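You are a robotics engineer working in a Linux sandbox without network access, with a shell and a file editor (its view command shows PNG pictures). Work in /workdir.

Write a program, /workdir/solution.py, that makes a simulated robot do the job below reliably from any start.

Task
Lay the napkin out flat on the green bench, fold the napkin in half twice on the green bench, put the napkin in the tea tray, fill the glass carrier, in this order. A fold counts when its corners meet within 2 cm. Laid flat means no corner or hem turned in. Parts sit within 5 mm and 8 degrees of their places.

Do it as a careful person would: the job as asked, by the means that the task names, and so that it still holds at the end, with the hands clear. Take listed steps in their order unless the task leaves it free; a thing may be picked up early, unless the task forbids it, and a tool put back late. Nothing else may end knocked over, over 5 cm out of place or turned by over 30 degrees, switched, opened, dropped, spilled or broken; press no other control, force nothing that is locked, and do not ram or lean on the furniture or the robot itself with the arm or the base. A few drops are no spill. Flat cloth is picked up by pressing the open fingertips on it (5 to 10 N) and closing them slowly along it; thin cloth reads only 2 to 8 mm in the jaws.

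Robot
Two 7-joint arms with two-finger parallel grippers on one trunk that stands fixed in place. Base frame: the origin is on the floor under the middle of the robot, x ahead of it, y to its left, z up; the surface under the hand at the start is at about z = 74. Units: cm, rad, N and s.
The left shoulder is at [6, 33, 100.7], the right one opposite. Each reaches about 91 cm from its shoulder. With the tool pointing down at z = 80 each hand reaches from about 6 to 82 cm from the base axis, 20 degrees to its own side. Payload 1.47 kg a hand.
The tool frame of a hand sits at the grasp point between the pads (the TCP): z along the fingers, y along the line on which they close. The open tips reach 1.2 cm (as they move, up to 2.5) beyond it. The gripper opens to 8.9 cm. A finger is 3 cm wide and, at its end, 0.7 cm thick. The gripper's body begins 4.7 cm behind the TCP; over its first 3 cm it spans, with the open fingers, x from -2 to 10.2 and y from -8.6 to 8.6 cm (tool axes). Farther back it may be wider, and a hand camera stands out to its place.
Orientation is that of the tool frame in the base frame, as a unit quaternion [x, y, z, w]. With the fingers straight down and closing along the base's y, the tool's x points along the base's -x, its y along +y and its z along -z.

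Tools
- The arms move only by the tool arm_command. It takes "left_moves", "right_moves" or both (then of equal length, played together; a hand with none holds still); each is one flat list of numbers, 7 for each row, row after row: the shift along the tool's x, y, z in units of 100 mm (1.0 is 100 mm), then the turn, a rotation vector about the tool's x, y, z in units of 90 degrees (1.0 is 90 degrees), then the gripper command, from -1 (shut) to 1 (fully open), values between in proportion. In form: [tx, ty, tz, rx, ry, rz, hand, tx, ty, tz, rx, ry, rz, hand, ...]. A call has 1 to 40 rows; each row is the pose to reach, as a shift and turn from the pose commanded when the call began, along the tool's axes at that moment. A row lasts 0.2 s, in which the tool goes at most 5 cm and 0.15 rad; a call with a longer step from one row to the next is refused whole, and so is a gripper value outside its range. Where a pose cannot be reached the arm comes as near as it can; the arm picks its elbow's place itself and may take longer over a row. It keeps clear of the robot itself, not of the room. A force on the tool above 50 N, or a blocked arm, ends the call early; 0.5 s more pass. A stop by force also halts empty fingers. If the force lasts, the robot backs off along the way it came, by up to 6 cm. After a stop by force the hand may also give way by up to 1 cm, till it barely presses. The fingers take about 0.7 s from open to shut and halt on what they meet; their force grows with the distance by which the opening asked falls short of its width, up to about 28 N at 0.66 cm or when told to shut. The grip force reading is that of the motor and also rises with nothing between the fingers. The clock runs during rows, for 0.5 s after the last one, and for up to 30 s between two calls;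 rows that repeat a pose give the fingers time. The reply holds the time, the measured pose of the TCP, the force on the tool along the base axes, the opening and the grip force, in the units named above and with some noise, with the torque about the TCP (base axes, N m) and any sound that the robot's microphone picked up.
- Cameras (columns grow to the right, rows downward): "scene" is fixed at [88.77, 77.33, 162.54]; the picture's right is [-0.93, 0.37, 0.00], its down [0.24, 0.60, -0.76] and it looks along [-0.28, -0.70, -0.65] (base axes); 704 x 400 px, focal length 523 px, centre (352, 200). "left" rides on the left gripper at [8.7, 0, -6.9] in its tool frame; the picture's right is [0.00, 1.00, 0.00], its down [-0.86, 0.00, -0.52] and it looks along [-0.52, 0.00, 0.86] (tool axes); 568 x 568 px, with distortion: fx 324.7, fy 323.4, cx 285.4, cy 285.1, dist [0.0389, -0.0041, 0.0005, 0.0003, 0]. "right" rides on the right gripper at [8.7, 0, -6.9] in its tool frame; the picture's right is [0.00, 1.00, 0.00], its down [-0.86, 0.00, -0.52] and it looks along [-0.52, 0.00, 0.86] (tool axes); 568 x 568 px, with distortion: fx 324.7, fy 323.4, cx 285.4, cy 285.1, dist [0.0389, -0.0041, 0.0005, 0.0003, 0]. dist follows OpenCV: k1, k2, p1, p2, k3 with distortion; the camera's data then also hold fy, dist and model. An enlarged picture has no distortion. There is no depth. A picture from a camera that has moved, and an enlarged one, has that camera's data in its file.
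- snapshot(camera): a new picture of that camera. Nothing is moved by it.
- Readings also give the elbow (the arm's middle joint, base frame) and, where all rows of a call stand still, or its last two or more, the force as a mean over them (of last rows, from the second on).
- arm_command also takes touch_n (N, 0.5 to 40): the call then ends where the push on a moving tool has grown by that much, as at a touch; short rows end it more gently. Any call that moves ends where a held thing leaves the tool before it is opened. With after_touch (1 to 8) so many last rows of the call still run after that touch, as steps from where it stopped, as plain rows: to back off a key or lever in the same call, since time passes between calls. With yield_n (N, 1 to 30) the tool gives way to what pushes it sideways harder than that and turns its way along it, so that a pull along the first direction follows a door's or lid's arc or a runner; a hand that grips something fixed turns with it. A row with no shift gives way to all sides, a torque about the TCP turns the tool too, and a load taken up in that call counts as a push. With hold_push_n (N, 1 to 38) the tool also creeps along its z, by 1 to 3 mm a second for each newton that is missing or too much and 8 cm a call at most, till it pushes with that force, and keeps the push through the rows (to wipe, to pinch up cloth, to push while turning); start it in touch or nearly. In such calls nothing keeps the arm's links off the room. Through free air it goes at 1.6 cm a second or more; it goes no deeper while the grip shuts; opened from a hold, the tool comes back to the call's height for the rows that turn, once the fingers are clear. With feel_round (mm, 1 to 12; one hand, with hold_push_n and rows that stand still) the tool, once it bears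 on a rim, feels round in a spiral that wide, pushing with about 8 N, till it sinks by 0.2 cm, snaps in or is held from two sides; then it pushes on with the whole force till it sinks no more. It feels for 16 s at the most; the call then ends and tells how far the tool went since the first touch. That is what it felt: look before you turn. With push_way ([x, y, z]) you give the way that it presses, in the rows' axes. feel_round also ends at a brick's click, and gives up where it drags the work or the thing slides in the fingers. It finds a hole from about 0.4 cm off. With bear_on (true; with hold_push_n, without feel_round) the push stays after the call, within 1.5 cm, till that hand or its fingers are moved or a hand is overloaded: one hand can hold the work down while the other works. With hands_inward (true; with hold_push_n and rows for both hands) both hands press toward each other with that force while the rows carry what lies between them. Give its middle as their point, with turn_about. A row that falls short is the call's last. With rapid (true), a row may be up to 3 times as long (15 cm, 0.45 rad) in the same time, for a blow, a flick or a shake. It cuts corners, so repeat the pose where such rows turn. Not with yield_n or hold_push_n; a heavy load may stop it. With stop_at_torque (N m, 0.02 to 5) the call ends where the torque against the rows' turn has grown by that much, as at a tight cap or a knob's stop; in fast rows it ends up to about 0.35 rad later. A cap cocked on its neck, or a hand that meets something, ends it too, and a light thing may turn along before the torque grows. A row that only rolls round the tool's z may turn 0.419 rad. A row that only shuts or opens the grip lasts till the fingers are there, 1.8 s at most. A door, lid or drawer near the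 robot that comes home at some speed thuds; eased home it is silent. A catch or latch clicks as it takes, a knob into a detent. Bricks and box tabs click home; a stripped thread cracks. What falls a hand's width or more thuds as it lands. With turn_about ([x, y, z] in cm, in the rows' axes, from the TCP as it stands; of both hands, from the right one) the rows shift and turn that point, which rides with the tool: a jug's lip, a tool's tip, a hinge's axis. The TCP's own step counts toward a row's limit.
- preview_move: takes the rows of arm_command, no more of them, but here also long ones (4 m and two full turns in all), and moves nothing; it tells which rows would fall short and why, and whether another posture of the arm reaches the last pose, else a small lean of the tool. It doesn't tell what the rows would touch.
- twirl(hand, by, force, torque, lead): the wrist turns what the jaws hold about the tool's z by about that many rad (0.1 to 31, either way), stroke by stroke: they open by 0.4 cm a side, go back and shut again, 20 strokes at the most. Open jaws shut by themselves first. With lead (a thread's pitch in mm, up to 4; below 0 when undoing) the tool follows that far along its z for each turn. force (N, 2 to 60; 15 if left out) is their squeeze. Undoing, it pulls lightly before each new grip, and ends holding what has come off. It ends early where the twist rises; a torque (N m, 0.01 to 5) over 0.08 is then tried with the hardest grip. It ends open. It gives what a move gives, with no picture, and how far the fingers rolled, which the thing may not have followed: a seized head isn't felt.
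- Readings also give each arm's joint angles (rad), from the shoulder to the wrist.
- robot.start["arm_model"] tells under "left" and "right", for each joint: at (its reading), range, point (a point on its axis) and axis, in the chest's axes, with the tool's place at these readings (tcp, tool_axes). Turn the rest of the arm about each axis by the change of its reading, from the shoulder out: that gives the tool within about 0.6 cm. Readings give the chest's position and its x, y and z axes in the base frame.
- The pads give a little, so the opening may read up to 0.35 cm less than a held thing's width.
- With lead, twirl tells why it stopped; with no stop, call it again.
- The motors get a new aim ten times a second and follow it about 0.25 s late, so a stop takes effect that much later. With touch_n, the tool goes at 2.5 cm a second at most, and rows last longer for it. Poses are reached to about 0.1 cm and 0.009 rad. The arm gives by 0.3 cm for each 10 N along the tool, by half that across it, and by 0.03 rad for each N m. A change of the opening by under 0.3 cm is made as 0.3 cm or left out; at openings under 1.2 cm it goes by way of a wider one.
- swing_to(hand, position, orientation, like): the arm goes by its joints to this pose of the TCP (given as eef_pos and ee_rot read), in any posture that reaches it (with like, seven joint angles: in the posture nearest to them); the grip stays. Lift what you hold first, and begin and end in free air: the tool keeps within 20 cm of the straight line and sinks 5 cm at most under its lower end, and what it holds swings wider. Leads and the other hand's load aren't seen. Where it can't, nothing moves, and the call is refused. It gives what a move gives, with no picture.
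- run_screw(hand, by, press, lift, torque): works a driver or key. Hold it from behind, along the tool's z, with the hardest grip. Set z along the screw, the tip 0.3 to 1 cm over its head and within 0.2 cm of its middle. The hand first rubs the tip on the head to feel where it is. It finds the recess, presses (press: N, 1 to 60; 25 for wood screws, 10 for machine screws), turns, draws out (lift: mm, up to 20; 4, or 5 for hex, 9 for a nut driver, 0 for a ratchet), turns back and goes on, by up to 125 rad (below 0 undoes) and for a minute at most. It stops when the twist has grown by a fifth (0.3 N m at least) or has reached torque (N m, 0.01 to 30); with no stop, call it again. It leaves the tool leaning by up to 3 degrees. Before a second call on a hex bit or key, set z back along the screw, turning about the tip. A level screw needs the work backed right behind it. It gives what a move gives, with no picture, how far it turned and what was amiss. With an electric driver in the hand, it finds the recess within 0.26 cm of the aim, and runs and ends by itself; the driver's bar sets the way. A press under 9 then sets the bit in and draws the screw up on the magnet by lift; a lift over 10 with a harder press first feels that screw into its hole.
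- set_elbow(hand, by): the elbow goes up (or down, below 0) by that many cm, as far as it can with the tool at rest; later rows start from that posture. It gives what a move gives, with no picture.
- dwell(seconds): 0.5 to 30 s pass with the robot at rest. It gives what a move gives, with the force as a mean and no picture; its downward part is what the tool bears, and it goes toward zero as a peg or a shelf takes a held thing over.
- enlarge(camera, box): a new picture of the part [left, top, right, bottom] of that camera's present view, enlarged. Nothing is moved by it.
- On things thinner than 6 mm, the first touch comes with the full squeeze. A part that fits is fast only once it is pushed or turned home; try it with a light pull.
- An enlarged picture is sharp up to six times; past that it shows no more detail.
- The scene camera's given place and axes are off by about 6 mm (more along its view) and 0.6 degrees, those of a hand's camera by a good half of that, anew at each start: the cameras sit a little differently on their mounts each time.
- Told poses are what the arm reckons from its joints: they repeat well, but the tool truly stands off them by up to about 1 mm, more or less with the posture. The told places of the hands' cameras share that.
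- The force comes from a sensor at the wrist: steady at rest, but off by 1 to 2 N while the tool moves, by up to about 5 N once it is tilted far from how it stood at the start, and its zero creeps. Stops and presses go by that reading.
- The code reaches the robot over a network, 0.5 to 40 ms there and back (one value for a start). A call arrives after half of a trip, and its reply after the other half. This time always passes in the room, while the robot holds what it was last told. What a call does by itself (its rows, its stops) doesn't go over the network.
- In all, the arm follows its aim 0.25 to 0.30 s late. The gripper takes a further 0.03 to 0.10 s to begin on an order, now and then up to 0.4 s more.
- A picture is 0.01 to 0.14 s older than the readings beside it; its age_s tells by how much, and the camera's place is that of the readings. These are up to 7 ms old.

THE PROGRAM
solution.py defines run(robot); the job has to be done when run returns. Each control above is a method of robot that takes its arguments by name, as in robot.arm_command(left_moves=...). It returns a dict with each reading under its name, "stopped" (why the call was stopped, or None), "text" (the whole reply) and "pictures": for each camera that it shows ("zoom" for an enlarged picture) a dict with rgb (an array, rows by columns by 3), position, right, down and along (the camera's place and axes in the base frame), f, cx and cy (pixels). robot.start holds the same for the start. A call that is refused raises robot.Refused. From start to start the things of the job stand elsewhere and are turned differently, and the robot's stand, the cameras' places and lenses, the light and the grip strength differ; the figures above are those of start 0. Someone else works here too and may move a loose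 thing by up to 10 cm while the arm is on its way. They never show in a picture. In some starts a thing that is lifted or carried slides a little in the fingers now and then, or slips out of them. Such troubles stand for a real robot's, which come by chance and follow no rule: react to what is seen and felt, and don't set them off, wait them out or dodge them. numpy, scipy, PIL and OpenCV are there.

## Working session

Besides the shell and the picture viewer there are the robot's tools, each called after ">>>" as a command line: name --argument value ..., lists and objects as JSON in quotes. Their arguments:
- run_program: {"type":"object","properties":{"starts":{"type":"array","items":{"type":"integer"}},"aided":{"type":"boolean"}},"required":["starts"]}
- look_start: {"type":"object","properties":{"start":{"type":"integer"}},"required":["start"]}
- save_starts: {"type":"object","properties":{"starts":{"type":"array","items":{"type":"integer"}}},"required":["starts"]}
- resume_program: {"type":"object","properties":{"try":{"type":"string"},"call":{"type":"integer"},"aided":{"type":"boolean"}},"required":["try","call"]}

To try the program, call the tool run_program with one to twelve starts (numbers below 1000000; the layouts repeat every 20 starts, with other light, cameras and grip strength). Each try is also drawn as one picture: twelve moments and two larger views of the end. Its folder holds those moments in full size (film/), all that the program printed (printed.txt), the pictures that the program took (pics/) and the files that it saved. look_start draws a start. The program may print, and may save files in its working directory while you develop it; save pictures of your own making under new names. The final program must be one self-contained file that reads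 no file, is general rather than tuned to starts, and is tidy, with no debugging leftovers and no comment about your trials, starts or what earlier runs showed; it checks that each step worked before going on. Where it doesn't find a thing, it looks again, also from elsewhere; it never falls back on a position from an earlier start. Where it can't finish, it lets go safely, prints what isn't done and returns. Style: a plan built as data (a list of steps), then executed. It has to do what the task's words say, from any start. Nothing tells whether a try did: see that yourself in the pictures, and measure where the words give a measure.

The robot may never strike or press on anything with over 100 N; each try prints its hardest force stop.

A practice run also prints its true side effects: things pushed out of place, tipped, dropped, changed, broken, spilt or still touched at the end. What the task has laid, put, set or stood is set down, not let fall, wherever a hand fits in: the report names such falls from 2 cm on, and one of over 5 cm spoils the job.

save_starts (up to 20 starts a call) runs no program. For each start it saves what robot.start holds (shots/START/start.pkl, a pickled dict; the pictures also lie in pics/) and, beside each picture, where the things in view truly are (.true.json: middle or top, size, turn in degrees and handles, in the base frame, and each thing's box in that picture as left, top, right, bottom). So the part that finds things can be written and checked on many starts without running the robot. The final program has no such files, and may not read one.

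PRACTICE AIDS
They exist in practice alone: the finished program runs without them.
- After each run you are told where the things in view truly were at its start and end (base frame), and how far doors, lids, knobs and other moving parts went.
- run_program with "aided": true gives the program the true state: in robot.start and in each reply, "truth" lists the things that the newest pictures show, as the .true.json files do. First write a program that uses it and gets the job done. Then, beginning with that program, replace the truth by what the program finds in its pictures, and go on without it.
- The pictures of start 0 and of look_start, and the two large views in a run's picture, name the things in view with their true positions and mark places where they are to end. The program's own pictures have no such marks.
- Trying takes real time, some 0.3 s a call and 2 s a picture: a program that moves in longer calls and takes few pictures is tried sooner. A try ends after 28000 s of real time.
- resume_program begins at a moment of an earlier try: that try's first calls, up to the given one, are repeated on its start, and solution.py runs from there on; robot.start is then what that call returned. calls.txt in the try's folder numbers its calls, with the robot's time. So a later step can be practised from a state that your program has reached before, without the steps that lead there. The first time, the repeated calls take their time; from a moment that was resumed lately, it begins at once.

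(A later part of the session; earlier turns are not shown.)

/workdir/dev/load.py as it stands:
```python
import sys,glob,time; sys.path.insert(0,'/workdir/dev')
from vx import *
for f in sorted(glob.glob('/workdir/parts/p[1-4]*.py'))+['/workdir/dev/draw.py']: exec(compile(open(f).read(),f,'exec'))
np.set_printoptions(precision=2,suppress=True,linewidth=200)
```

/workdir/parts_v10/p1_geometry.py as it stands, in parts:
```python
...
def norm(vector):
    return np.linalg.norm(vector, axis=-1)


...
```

```bash
cd /workdir && ls runs/053_start87 runs/053_start88 | tr '\n' ' ' | cut -c1-1800; echo; grep "weave\|holds" runs/053_start88/log.txt | cut -c1-250; grep "weave\|holds" runs/053_start87/log.txt | cut -c1-250; cat dev/mm.py dev/draw.py dev/lv.py
```

```text
runs/053_start87: calls.txt d01_top.jpg d02_aim.jpg d03_top.jpg d04_top.jpg d05_aim.jpg d06_aim.jpg d07_top.jpg d08_aim.jpg d09_aim.jpg d10_top.jpg d11_top.jpg d12_aim.jpg d13_aim.jpg d14_top.jpg d15_top.jpg d16_aim.jpg d17_aim.jpg d18_top.jpg d19_top.jpg d20_aim.jpg d21_aim.jpg d22_top.jpg d23_top.jpg d24_aim.jpg d25_aim.jpg d26_top.jpg d27_top.jpg d28_aim.jpg d29_aim.jpg d30_top.jpg d31_top.jpg d32_aim.jpg d33_aim.jpg d34_top.jpg d35_top.jpg d36_aim.jpg d37_aim.jpg d38_top.jpg d39_top.jpg d40_aim.jpg d41_aim.jpg d42_top.jpg film film.png log.txt moves.txt pics printed.txt solution.py  runs/053_start88: calls.txt d01_top.jpg d02_aim.jpg d03_top.jpg d04_aim.jpg d05_top.jpg d06_top.jpg d07_aim.jpg d08_aim.jpg d09_top.jpg d10_top.jpg d11_aim.jpg d12_aim.jpg d13_top.jpg d14_top.jpg d15_aim.jpg d16_aim.jpg d17_top.jpg d18_top.jpg d19_aim.jpg d20_aim.jpg d21_top.jpg d22_top.jpg d23_aim.jpg d24_aim.jpg d25_top.jpg d26_top.jpg d27_aim.jpg d28_aim.jpg d29_top.jpg d30_top.jpg d31_aim.jpg d32_aim.jpg d33_top.jpg d34_top.jpg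 d35_aim.jpg d36_aim.jpg d37_top.jpg d38_top.jpg film film.png log.txt moves.txt pics printed.txt solution.py 

25 holds 30.72 None any {right: ([32.38, -25.17], 0.91, (0, 1), [64., 0., 0.], 154)} None
48 holds 6.63 180.0 hem {left: ([49.9, -5.9], 0.92, (1, 1), [151., -0., 0.], 61), right: ([31.15, -30.8], 0.91, (0, 1), [74., -0., 0.], 164)} {left: 180.0, right: 91.78}
107 weave 99 area 0.95 corners [0.02 0.02 0.37 2.65] hems [0.36 0.35 0.25 0.49]
107 holds 7.98 180.0 hem {left: ([34.45, -0.89], 0.93, (1, 1), [83., 1., 7.], 173), right: ([33.79, -32.76], 0.89, (0, 1), [176., -0., 0.], 266)} {left: 75.61, right: 179.99}
164 weave 100 area 0.98 corners [0.05 0.43 0.38 1.26] hems [0.28 0.29 0.3 0.19]
164 holds -0.57 0.0 hem {left: ([64.81, -1.68], 0.0, (0, 0), [187., -0., -0.], 97), right: ([65.35, -35.33], 0.94, (0, 0), [176., -0., 0.], 266)} {left: 180.0, right: 180.00}
215 weave 100 area 0.98 corners [0.05 0.48 0.8 1.14] hems [0.25 0.29 0.35 0.33]
215 holds 6.27 0.0 hem {left: ([67.53, -3.27], 0.65, (1, 0), [180., 7., -0.], 90), right: ([65.16, -36.21], 0.95, (0, 0), [175., -0., 0.], 265)} {left: 179.99, right: 179.99}
279 weave 100 area 0.99 corners [0.05 0.48 0.71 1.22] hems [0.28 0.29 0.4 0.24]
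279 holds 6.64 180.0 hem {left: ([33.1, -0.97], 0.82, (1, 1), [86., 0., 7.], 176), right: ([31.74, -34.08], 0.91, (0, 1), [177., -0., 0.], 267)} {left: 82.97, right: 179.99}
334 weave 100 area 0.99 corners [0.1 0.41 0.61 1.19] hems [0.33 0.35 0.36 0.22]
334 holds 4.86 0.0 hem {left: ([66.11, -3.54], 0.63, (1, 0), [185., 7., 1.], 95), right: ([65.65, -37.15], 0.95, (0, 0), [174., -0., 0.], 264)} {left: 180.0, right: 180.00}
392 weave 100 area 0.99 corners [0.05 0.58 0.75 1.21] hems [0.28 0.33 0.47 0.23]
392 holds 6.51 0.0 hem {left: ([65.54, -2.43], 0.64, (1, 0), [183., 7., 0.], 93), right: ([65.08, -36.07], 0.95, (0, 0), [175., -0., 0.], 265)} {left: 180.0, right: 180.00}
455 weave 100 area 0.98 corners [0.14 0.5 0.7 1.31] hems [0.31 0.3 0.38 0.44]
455 holds 8.13 0.0 hem {left: ([68., -3.61], 0.63, (1, 0), [177., 7., -0.], 87), right: ([64.82, -36.52], 0.94, (0, 0), [174., -0., 0.], 264)} {left: 180.0, right: 180.0}
517 weave 100 area 0.99 corners [0.08 0.59 0.61 1.22] hems [0.26 0.3 0.37 0.31]
517 holds 8.21 180.0 hem {left: ([32.87, -0.38], 0.88, (1, 1), [79., 1., 7.], 169), right: ([31.99, -34.28], 0.93, (0, 1), [181., -0., -0.], 271)} {left: 79.70, right: 180.0}
575 weave 100 area 0.97 corners [0.04 0.85 0.59 1.23] hems [0.28 0.27 0.51 0.31]
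19 holds 30.62 None any {right: ([32.42, -35.65], 0.92, (0, 1), [65., 0., 0.], 155)} None
39 holds 13.89 180.0 hem {left: ([67.45, -13.11], 0.84, (0, 1), [162., 20., -7.], 72), right: ([43.03, -23.69], 0.91, (1, 1), [92., -0., 0.], 182)} {left: 179.99, right: 180.0}
54 holds 8.68 180.0 hem {left: ([67.5, -13.37], 0.83, (0, 1), [163., 20., -6.], 73), right: ([43.11, -24.07], 0.91, (1, 1), [92., -0., 0.], 182)} {left: 180.0, right: 179.99}
90 holds 0.36 0.0 hem {left: ([54.4, -9.13], 0.93, (0, 0), [209., -0., -0.], 119), right: ([64.76, -40.25], 0.96, (0, 1), [186., -0., -0.], 276)} {left: 179.99, right: 180.0}
148 weave 100 area 0.99 corners [0.11 0.08 0.17 1.05] hems [0.29 0.3 0.32 0.3]
148 holds 3.24 0.0 hem {left: ([65.59, -10.8], 0.93, (0, 0), [183., 21., 1.], 93), right: ([66.34, -43.95], 0.95, (0, 1), [181., -0., -0.], 271)} {left: 180.0, right: 180.00}
194 weave 98 area 0.97 corners [0.06 1.17 2.8 1.02] hems [0.35 0.39 0.32 0.89]
194 holds 7.64 180.0 hem {left: ([66.51, -10.62], 0.95, (0, 0), [182., 21., 1.], 92), right: ([33.22, -13.26], 0.9, (1, 0), [96., -0., 0.], 186)} {left: 268.83, right: 180.0}
249 weave 100 area 0.97 corners [0.88 0.07 0.11 1.72] hems [0.18 0.43 0.3 0.42]
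249 holds 9.80 0.0 hem {left: ([64.01, -11.94], 0.0, (0, 0), [176., 14., -1.], 86), right: ([66.88, -43.41], 0.94, (1, 1), [185., -0., -0.], 275)} {left: 179.99, right: 179.99}
307 weave 99 area 0.96 corners [0.06 0.04 0.07 2.24] hems [0.32 0.35 0.31 0.24]
307 holds 12.89 0.0 hem {left: ([66.56, -13.58], 0.0, (0, 0), [167., 20., -5.], 77), right: ([67.05, -45.2], 0.9, (1, 1), [185., -0., -0.], 275)} {left: 180.00, right: 180.0}
361 weave 100 area 0.98 corners [0.74 0.04 0.15 1.87] hems [0.22 0.22 0.34 0.31]
361 holds 12.88 0.0 hem {left: ([66.48, -15.75], 0.0, (0, 0), [170., 28., -5.], 80), right: ([64.14, -47.5], 0.93, (1, 1), [178., -0., 0.], 268)} {left: 179.99, right: 179.99}
420 weave 100 area 0.96 corners [3.03 0.06 0.17 1.82] hems [0.3 1.78 0.37 0.41]
420 holds 15.93 0.0 hem {left: ([67.07, -12.64], 0.0, (0, 0), [164., 20., -6.], 74), right: ([66.07, -43.99], 0.91, (1, 1), [183., -0., -0.], 273)} {left: 180.0, right: 180.00}
474 weave 100 area 0.97 corners [1.63 0.03 0.1 1.82] hems [0.19 0.58 0.32 0.35]
474 holds 17.83 0.0 hem {left: ([68.04, -13.43], 0.0, (0, 0), [161., 20., -7.], 71), right: ([66.24, -44.31], 0.89, (1, 1), [184., -0., -0.], 274)} {left: 180.0, right: 180.0}
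536 weave 100 area 0.96 corners [0.02 0.09 0.08 1.76] hems [0.24 0.3 0.36 0.4]
536 holds 18.61 0.0 hem {left: ([66.59, -13.32], 0.0, (0, 0), [170., 21., -4.], 80), right: ([66.98, -44.89], 0.89, (1, 1), [187., -0., -0.], 277)} {left: 180.0, right: 180.0}
import sys,glob,cv2,numpy as np
# mm.py cols width patterns...
cols,w=int(sys.argv[1]),int(sys.argv[2]); ims=[]
for p in sys.argv[3:]:
    part=[cv2.resize(cv2.imread(f),(w,w),interpolation=cv2.INTER_AREA) for f in sorted(glob.glob(p))]
    ims+=part+[np.zeros((w,w,3),np.uint8)]*(-len(part)%cols)
cv2.imwrite('/workdir/viz/a.jpg',np.vstack([np.hstack(ims[i:i+cols]) for i in range(0,len(ims),cols)]))
def draw_cloth(c,tips=None,truth=None,extra=(),scale=1.0):
    m=c.chart; im=np.ascontiguousarray(m.rgb[:,:,::-1].clip(0,255).astype(np.uint8))
    px=lambda p:tuple(int(round(v)) for v in (np.asarray(p)[:2]-m.origin)/m.cell)
    if c.found:
        for p in c.outline[::8]: cv2.circle(im,px(p),1,(255,255,0),-1)
        for t in (c.tips() if tips is None else tips):
            col=(0,255,0) if t.is_corner else (0,0,255)
            cv2.circle(im,px(t.xy),4,col,1)
            if t.match>0: cv2.putText(im,'%.2f/%d'%(t.match,sum(t.stripes)),px(t.xy+2.2*unit(t.outward)-[2,0]),0,0.45,col,1,cv2.LINE_AA)
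    for p in (truth if truth is not None else []): cv2.drawMarker(im,px(p),(255,0,255),cv2.MARKER_TILTED_CROSS,9,2)
    for p in extra: cv2.drawMarker(im,px(p),(0,255,255),cv2.MARKER_CROSS,11,1)
    return im
exec(open('/workdir/dev/load.py').read())
import pickle
def trace(*a): pass
def load_views(f,half=26,cell=0.1,front=0):
    d=pickle.load(open(f,'rb')); out=[]
    for pic,place,axes,centre,z in d['views']:
        pic=dict(pic,rgb=cv2.imdecode(pic['rgb'],1)); v=View(pic); v.place,v.axes=place,axes
        out.append(Cloth(Map(v,centre,half,z,cell),centre[0]-half+2))
    return d,out
```

```bash
cd /workdir && python3 dev/mm.py 4 480 'runs/053_start88/d1[0478]_top.jpg' 'runs/053_start87/d1[0145]_top.jpg' 'runs/053_start87/d2[45]_aim.jpg' && cp viz/a.jpg viz/b.jpg; python3 dev/mm.py 4 480 'runs/053_start88/d1[1569]_aim.jpg' 'runs/053_start88/d2[37]_aim.jpg'; grep "seen area" runs/053_start88/log.txt | cut -c1-200 | sed -n 3,12p
```

```text
84 seen area 1065 whole True call 50 truth [[31.1, -4.2, 74.1], [31.5, -35.1, 74.1], [64.4, -37.3, 74.1], [61.0, -8.3, 74.1]] 0.96 75.6
107 seen area 1071 whole True call 64 truth [[34.3, -1.4, 74.1], [33.9, -33.5, 74.1], [66.8, -36.4, 74.1], [64.2, -6.7, 74.1]] 0.97 75.1
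139 seen area 1083 whole True call 81 truth [[31.8, -2.8, 74.5], [31.8, -35.6, 74.1], [64.9, -35.3, 74.1], [62.4, -3.5, 74.1]] 0.97 75.2
164 seen area 1105 whole True call 95 truth [[32.0, -2.1, 74.1], [32.1, -35.4, 74.1], [65.8, -35.5, 74.1], [64.1, -3.2, 74.1]] 1.0 74.6
192 seen area 1095 whole True call 112 truth [[34.1, -1.1, 74.1], [32.2, -34.3, 74.1], [65.9, -36.0, 74.1], [65.3, -3.7, 74.1]] 0.98 74.7
215 seen area 1109 whole True call 126 truth [[34.7, -0.5, 74.1], [31.8, -33.5, 74.1], [65.6, -36.4, 74.1], [66.6, -4.0, 74.1]] 1.0 74.5
255 seen area 1103 whole True call 143 truth [[33.2, -1.4, 74.1], [32.8, -34.9, 74.1], [66.4, -35.6, 74.1], [64.7, -3.8, 74.1]] 0.99 74.7
279 seen area 1113 whole True call 157 truth [[33.4, -1.0, 74.1], [31.8, -34.6, 74.1], [65.5, -36.6, 74.1], [65.4, -4.3, 74.0]] 0.99 74.5
310 seen area 1095 whole True call 174 truth [[32.4, -2.6, 74.1], [31.9, -36.2, 74.1], [64.8, -37.4, 74.1], [64.1, -5.3, 74.1]] 0.98 75.0
334 seen area 1118 whole True call 188 truth [[33.4, -1.9, 74.1], [32.5, -35.8, 74.1], [66.2, -37.3, 74.1], [65.2, -4.8, 74.1]] 1.0 75.1
```

View /workdir/viz/b.jpg

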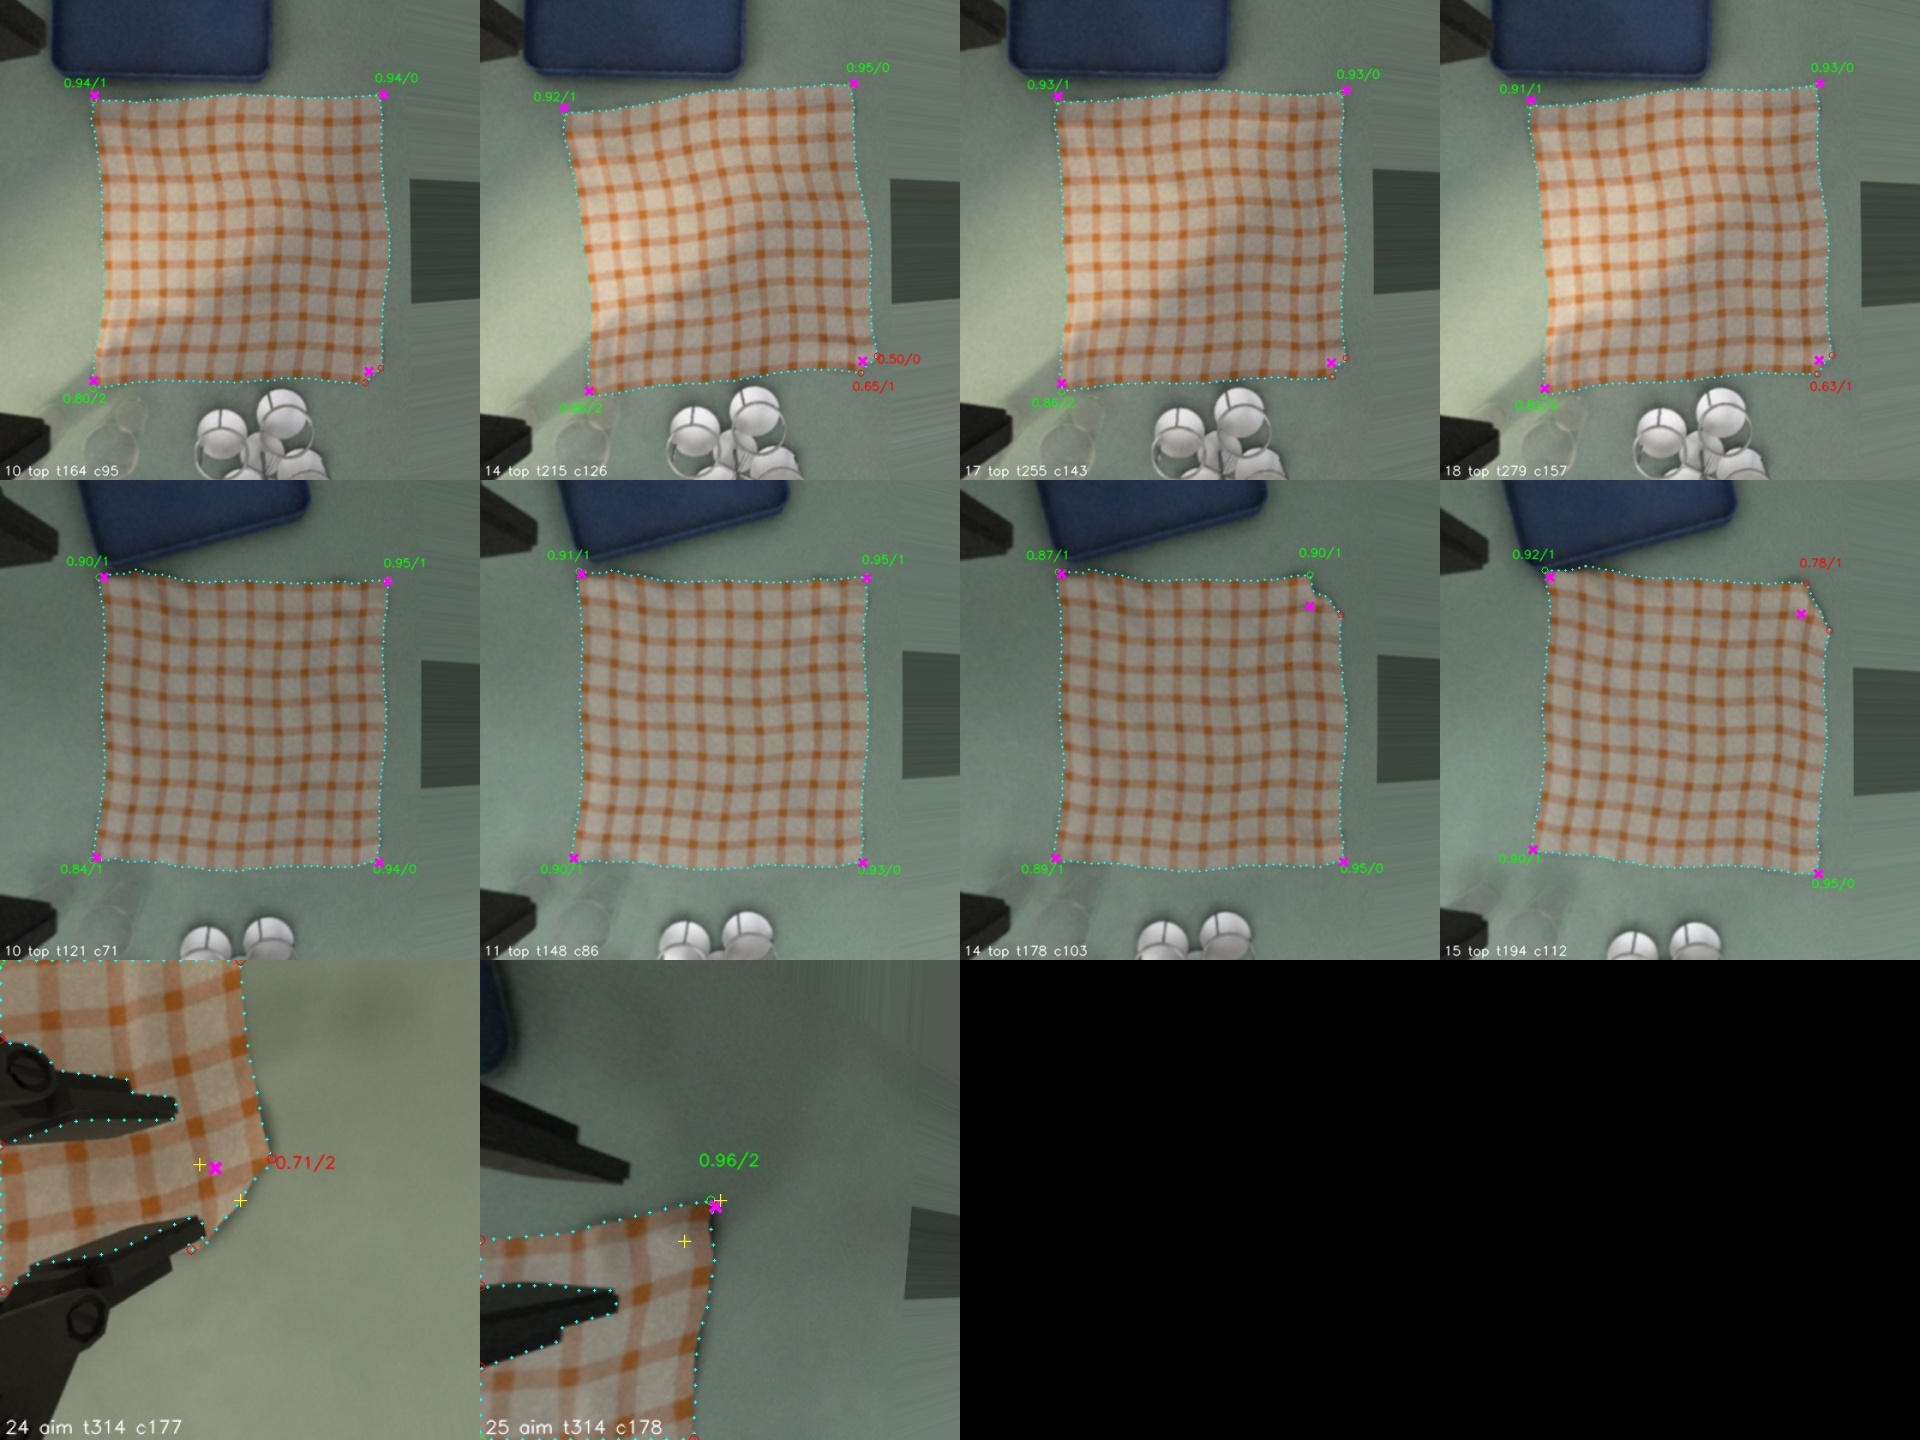

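View /workdir/viz/a.jpg

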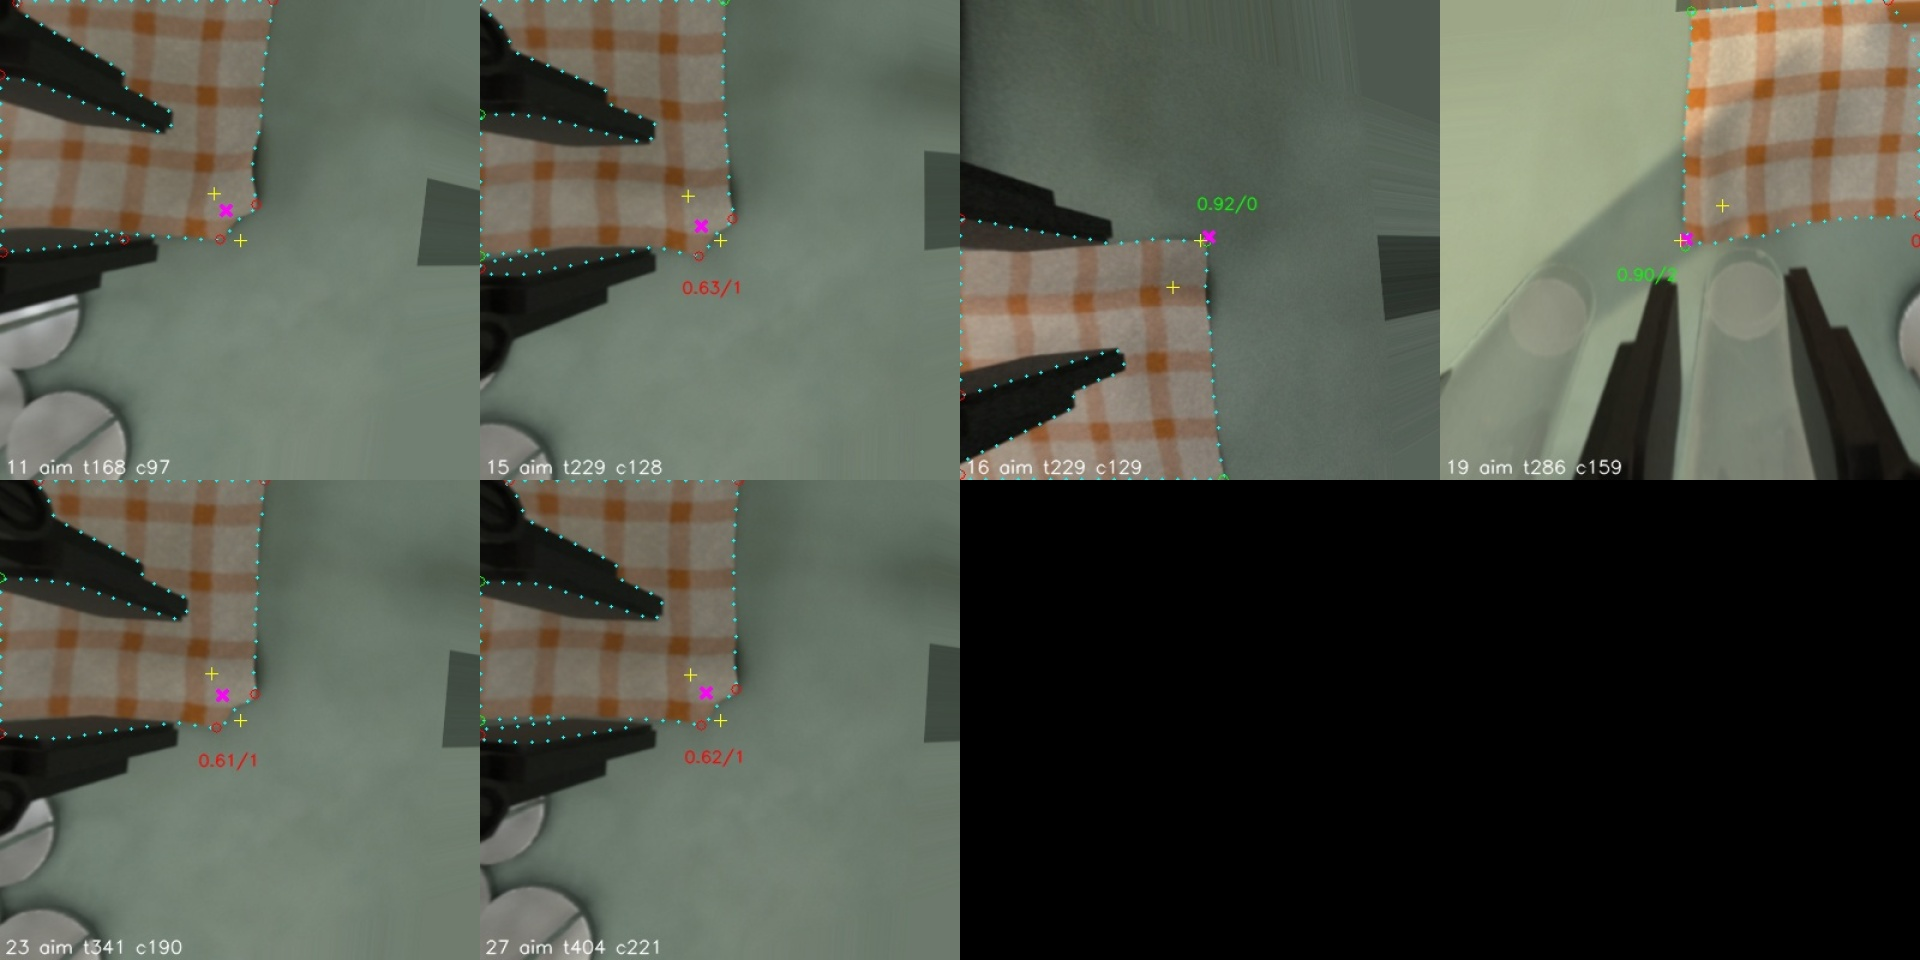

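```bash
cd /workdir && cat > dev/k1.py <<'EOF'
import sys,re,glob,numpy as np
# per hem lay: how far each true corner is from the corner of the best-fitting parallelogram of the others
def C(l): return np.array(eval(re.search(r'\[\[.*?\]\]',l).group(0)))
for pat in sys.argv[1:]:
  for f in sorted(glob.glob('/workdir/runs/'+pat+'/log.txt')):
    out=[]; held=[]; 
    for l in open(f):
        w=l.split()
        if w[1]=='holds': kind=w[4]; way=w[3].split('.')[0]; H=[np.array(eval(m)) for m in re.findall(r': \((\[[^\]]*\])',l)]; prev=last; held=[int(np.linalg.norm(prev[:,:2]-h,axis=1).argmin()) for h in H]
        if w[1]=='laid' and kind=='hem': out.append('|%s held%s'%(way,''.join(map(str,held))))
        if w[1]=='stroke': out.append('s')
        if w[1]=='seen' and '[[' in l:
            last=C(l); a=float(l.split(']] ')[1].split()[0])
            if a>0.85:
                s=np.linalg.norm(last-np.roll(last,-1,0),axis=1); d=np.linalg.norm(last[:2]-last[2:],axis=1)
                short=[min(34-s[k],34-s[k-1]) for k in range(4)]
                out.append('%.2f(%s)'%(a,' '.join('%d:%.1f'%(k,v) for k,v in enumerate(short) if v>1.0)))
        if w[1]=='DONE': out.append('DONE')
    print(f.split('/')[-2],' '.join(out).replace(' s s ',' S ').replace('()',''))
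EOF
python3 dev/k1.py '053*' | cut -c1-900; for r in runs/0[0-3]*; do echo ${r%_*}; done | uniq -c | awk '$1>5'
```

```text
053_start100 |2 held21 0.99 S 1.00 DONE |2 held23 0.88(2:2.8 3:2.7) S 0.94(2:1.6 3:1.5) |2 held23 0.96(2:2.2 3:2.1) S 1.00(3:1.6) |182 held10 0.92(0:5.9 3:2.6)
053_start81 |6 held21 0.97(1:1.4) S 0.99 s 0.99 0.99 DONE |6 held32 |6 held32 0.98 S 0.98 s 0.98 DONE
053_start82 |184 held01 |184 held12 |184 held31 |4 held21 0.93(0:1.5 3:1.7) S 0.96 s 0.97 DONE
053_start84 0.88(0:2.7 1:2.7) S 0.95(1:1.3) |-6 held32 0.98 S 0.99 s 0.99 DONE |174 held12 |-6 held10 0.92(0:1.4 1:1.2 2:1.2 3:1.4)
053_start86 |0 held02 |180 held12 0.91(0:1.2 1:1.2 2:1.5 3:2.5) S 0.92(2:1.6 3:2.2) 0.92(2:1.6 3:2.2) |180 held12 0.94(0:2.2 3:2.3) S 0.93(0:1.1 1:1.1 2:1.3 3:2.0) 0.93(0:1.1 1:1.1 2:1.3 3:2.0) |180 held12 0.93(0:2.0 1:1.4 2:1.4 3:2.3) S 0.91(0:1.3 1:1.3 2:1.6 3:2.1) 0.91(0:1.3 1:1.3 2:1.6 3:2.1) |0 held03 0.92(0:1.6 3:3.7) S 0.98(3:2.0) |180 held12 0.97(0:1.3 1:1.3 2:1.5 3:2.5) S 1.00(3:1.7) |180 held12 0.97(0:1.8 3:1.2) S 0.99 s 0.98 DONE
053_start87 |180 held30 |0 held21 0.98 S 0.99 |0 held21 0.97(1:3.9) S 0.97(0:2.1 1:3.6) |180 held23 0.97(0:2.0 1:2.5 2:1.3 3:1.3) S 0.98(1:3.8) |0 held10 0.95(0:2.0 1:4.4) S 0.97(1:3.7 2:1.4) |0 held10 0.96(0:1.9 1:3.1 2:1.2 3:1.2) S 0.98(1:2.6) |0 held10 0.95(1:4.1 2:2.3) S 0.96(1:4.3 2:2.1) |0 held10 0.96(1:4.1 2:1.9) S 0.97(1:4.5) |0 held10 0.96(0:1.5 1:4.2) S 0.96(1:3.2 2:1.4) |0 held10 0.96(0:1.0 1:4.0 2:1.3 3:1.0)
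053_start88 |180 held01 0.96(0:3.1 1:1.0 2:1.0 3:3.8) S 0.97(0:1.9 3:3.6) |180 held01 0.97(0:1.2 3:2.1) S 1.00(3:1.7) |0 held32 0.98(3:1.7) S 1.00(3:1.6) |0 held32 0.99(3:2.2) S 0.99(3:1.7) |180 held01 0.98(2:1.1 3:1.9) S 1.00(3:1.5) |0 held32 0.98(3:1.7) S 1.00(3:1.5) |0 held32 0.98(3:2.5) S 1.00(3:1.8) |0 held32 1.00(3:1.9) S 1.00(3:1.5) |180 held01 0.97(2:1.4 3:1.7) S 0.98(0:1.4 3:1.4)
053_start91 
053_start94 |180 held30 0.87(0:1.9 3:2.1) |0 held21 0.96(2:1.5) S 0.99(2:1.1) |0 held21 0.98 S 1.00 s 0.98 DONE
053_start95 |180 held01 0.98(0:1.3 1:1.1) S 1.00 s 1.00 DONE |180 held23 |0 held10 0.92(0:2.6 1:3.6 2:1.6 3:1.6) S 0.98(0:1.8 1:2.2)
053_start97 |0 held21 0.97 S 0.99 s 0.98 DONE |0 held03 |0 held32 0.95(2:1.3) S 0.99 0.93(2:1.8) |0 held32 0.96(2:1.3) S 0.97 s 0.99 DONE
053_start99 |180 held01 0.99 S 1.00 s 1.00 DONE |0 held12 |0 held21 |180 held23 0.87(0:2.1 1:1.8 2:1.7 3:1.7) S 0.89(0:1.1 1:1.1) |0 held10 0.89(0:1.4 1:2.4) S 0.90(0:1.1 1:1.5) |180 held23 0.93(0:1.1 1:3.6 2:1.2 3:1.1) S 0.95(1:3.3 2:1.5)
      6 runs/004
      8 runs/009
      6 runs/011
     12 runs/013
     12 runs/017
     12 runs/019
     12 runs/020
     12 runs/021
     12 runs/025
     12 runs/026
     12 runs/027
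     12 runs/028
```

```bash
cd /workdir; ls; wc -l parts/*.py; cat dev/build.py; cat parts/p1*.py parts/p2*.py
```

```text
dev
parts
parts_v1
parts_v10
parts_v3
parts_v4
parts_v5
parts_v6
parts_v7
parts_v8
parts_v9
pics
runs
shots
solution.py
start0
viz
    89 parts/p1_geometry.py
    90 parts/p2_view.py
   193 parts/p3_cloth.py
   160 parts/p4_things.py
   325 parts/p5_arms.py
   182 parts/p6_bench.py
   179 parts/p7_pinch.py
   299 parts/p8_napkin.py
   179 parts/p9_fold.py
   171 parts/pa_glasses.py
    61 parts/pb_plan.py
  1928 total
import sys,glob,re
# build.py final | build.py dev [extra.py]
src=''.join(open(f).read() for f in sorted(glob.glob('/workdir/parts/p*.py')))
if sys.argv[1]=='final':
    src='\n'.join(l for l in src.split('\n') if not l.endswith('# DBG')).rstrip()+'\n'
else:
    src+=open('/workdir/dev/draw.py').read()+open('/workdir/dev/dbg.py').read()+''.join(open(f).read() for f in sys.argv[2:])
compile(src,'s','exec'); open('/workdir/solution.py','w').write(src); print(len(src.split('\n')),'lines')
"""Lay a napkin flat, fold it twice, put it in the tea tray and fill the glass carrier.

Lengths are in cm and angles in degrees, all in the robot's base frame.
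"""
import itertools
import math
from dataclasses import dataclass, replace
from functools import cached_property

import cv2
import numpy as np
from scipy import ndimage, optimize
from scipy.interpolate import RBFInterpolator
from scipy.spatial import cKDTree
from scipy.spatial.transform import Rotation

# ---------------------------------------------------------------- sizes
BENCH = 74.0                        # height of the bench top
NAPKIN = 33.5                       # side of the napkin
CHECK, STRIPE = 3.35, 0.92          # period of its checks, width of a stripe
TRAY_HALF, TRAY_BASE, TRAY_ROUND = 12.4, 12.0, 1.8      # half widths, corner radius
TRAY_RIM, TRAY_FLOOR = BENCH + 2.2, BENCH + 0.4
GLASS_RADIUS, GLASS_RIM = 2.7, BENCH + 8.0
RING_RADIUS, RING_OFFSET, RING_HEIGHT = 2.76, 5.2, BENCH + 4.55
WIRE, FLOOR_RADIUS, HANDLE_TOP = 0.16, 3.0, BENCH + 13.3

SHOULDER = {"left": np.array([6.0, 33.0, 100.7]), "right": np.array([6.0, -33.0, 100.7])}
HANDS = tuple(SHOULDER)
SIDE = {"left": 1, "right": -1}
CLEAR = BENCH + 20.0                # a hand travels over everything at this height
OPEN = 8.9                          # widest opening of the jaws
CAMERA = np.array([8.7, 0.0, -6.9])  # place of a hand's camera in its tool frame


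class Failure(Exception):
    """A step could not be done."""


class Moved(Failure):
    """Something is no longer where it was last seen."""


# ---------------------------------------------------------------- geometry
def unit(angle):
    """Unit vector(s) in the plane of the bench."""
    return np.stack([np.cos(np.radians(angle)), np.sin(np.radians(angle))], -1)


def heading(vector):
    return np.degrees(np.arctan2(vector[..., 1], vector[..., 0]))


def norm(vector):
    return np.linalg.norm(vector, axis=-1)


def wrap(angle, period=360.0):
    return (angle + period / 2) % period - period / 2


def turned(vector, angle):
    return norm(vector) * unit(heading(vector) + angle)


def between(start, goal, share):
    return start + share * (goal - start)


def at_height(xy, z):
    xy = np.asarray(xy, float)
    return np.concatenate([xy, np.broadcast_to(z, xy.shape[:-1])[..., None]], -1)


def crossing(point_a, way_a, point_b, way_b):
    """Where two lines in the plane meet."""
    return point_a + way_a * np.linalg.solve(np.array([way_a, -way_b]).T, point_b - point_a)[0]


def square(centre, turn, half):
    """Corners of a square: near left, near right, far right, far left at turn 0."""
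    return centre + half * math.sqrt(2) * unit(turn + np.array([135.0, 225.0, 315.0, 45.0]))


def square_distance(xy, centre, turn, half):
    """Signed distance of points from a square's outline, below 0 inside."""
    local = np.abs((xy - centre) @ unit(turn + np.array([0.0, 90.0])).T) - half
    return norm(np.maximum(local, 0)) + np.minimum(local.max(-1), 0)


# ---------------------------------------------------------------- pictures
class View:
    """A picture and its camera; mount is the camera's error (shift in cm, turn in degrees)."""

    def __init__(self, picture, mount=np.zeros(6)):
        self.picture = picture
        told = np.array([picture["right"], picture["down"], picture["along"]], float)
        self.place = np.array(picture["position"], float) + mount[:3] @ told
        self.axes = Rotation.from_rotvec(mount[3:], degrees=True).as_matrix() @ told

    def pixels(self, points):
        """Where points of the room show in the picture (column, row)."""
        picture = self.picture
        local = (points - self.place) @ self.axes.T
        depth = np.maximum(local[..., 2], 0.1)
        x, y = local[..., 0] / depth, local[..., 1] / depth
        if picture.get("dist") is not None:
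            k1, k2, p1, p2, k3 = picture["dist"]
            r2 = np.minimum(x * x + y * y, 3.0)
            gain = 1 + r2 * (k1 + r2 * (k2 + r2 * k3))
            x, y = (x * gain + 2 * p1 * x * y + p2 * (r2 + 2 * x * x),
                    y * gain + p1 * (r2 + 2 * y * y) + 2 * p2 * x * y)
        return np.stack([x * picture["f"] + picture["cx"],
                         y * picture.get("fy", picture["f"]) + picture["cy"]], -1)


class Map:
    """A view redrawn as seen from straight above, true to scale at one height."""

    def __init__(self, view, centre, half, z=BENCH, cell=0.1):
        self.view, self.z, self.cell = view, z, cell
        self.origin = np.asarray(centre, float) - half
        steps = np.arange(0, 2 * half, cell)
        self.grid = self.origin + np.stack(np.meshgrid(steps, steps), -1)
        pixels = view.pixels(at_height(self.grid, z)).astype(np.float32)
        rgb = view.picture["rgb"].astype(np.float32)
        self.seen = ((pixels > 1) & (pixels < np.array(rgb.shape[1::-1]) - 2)).all(-1)
        rgb = cv2.remap(cv2.GaussianBlur(rgb, (0, 0), 0.6), pixels[..., 0], pixels[..., 1],
                        cv2.INTER_LINEAR, borderMode=cv2.BORDER_REPLICATE)
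        self.rgb = rgb  # DBG
        logs = np.log(rgb + 4)
        red, blue = logs[..., 0] - logs[..., 1], logs[..., 2] - logs[..., 1]
        green = self.seen & (0.65 * red + 0.35 * blue < -0.04) & (blue < 0.12) & (rgb[..., 1] > 50)
        if green.mean() < 0.01:
            green = np.ones_like(green)
        # Colours are taken relative to the bench, which cancels the light and the colour cast.
        self.red, self.blue = red - np.median(red[green]), blue - np.median(blue[green])
        self.pale = 0.65 * self.red + 0.35 * self.blue      # the same in sun and in shade
        self.light = logs[..., 1] - np.median(logs[..., 1][green])

    def sample(self, image, xy):
        index = np.moveaxis((np.asarray(xy) - self.origin) / self.cell, -1, 0)[::-1]
        return ndimage.map_coordinates(image, index, np.float32, order=1, mode="nearest")

    def lifted(self, xy, z):
        """Where points at height z show in this map, and by what factor they are enlarged."""
        eye = self.view.place
        scale = (eye[2] - self.z) / (eye[2] - z)
        return eye[:2] + (xy - eye[:2]) * scale, scale

    def blur(self, image, size):
        return cv2.GaussianBlur(image.astype(np.float32), (0, 0), size / self.cell)

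    def distance(self, mask):
        """Distance of every cell from the mask."""
        return cv2.distanceTransform((~mask).astype(np.uint8), cv2.DIST_L2, 5) * self.cell

    def outline(self, mask):
        """The outer edge of a mask, anticlockwise, with a point every millimetre."""
        contours, _ = cv2.findContours(mask.astype(np.uint8), cv2.RETR_EXTERNAL,
                                       cv2.CHAIN_APPROX_NONE)
        contour = max(contours, key=cv2.contourArea)
        if cv2.contourArea(contour, oriented=True) < 0:
            contour = contour[::-1]
        points = ndimage.gaussian_filter1d(contour[:, 0] * self.cell, 1.2, axis=0, mode="wrap")
        points = np.vstack([points, points[:1]]) + self.origin
        length = np.r_[0, np.cumsum(norm(np.diff(points, axis=0)))]
        even = np.arange(0, length[-1], 0.1)
        return np.stack([np.interp(even, length, column) for column in points.T], -1)


def largest_patch(mask, weight):
    """The connected part of the mask that holds the most weight, with its holes filled."""
    labels, count = ndimage.label(mask)
    if count == 0:
        return mask
    sums = ndimage.sum(weight, labels, np.arange(1, count + 1))
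    return ndimage.binary_fill_holes(labels == 1 + np.argmax(sums))
```

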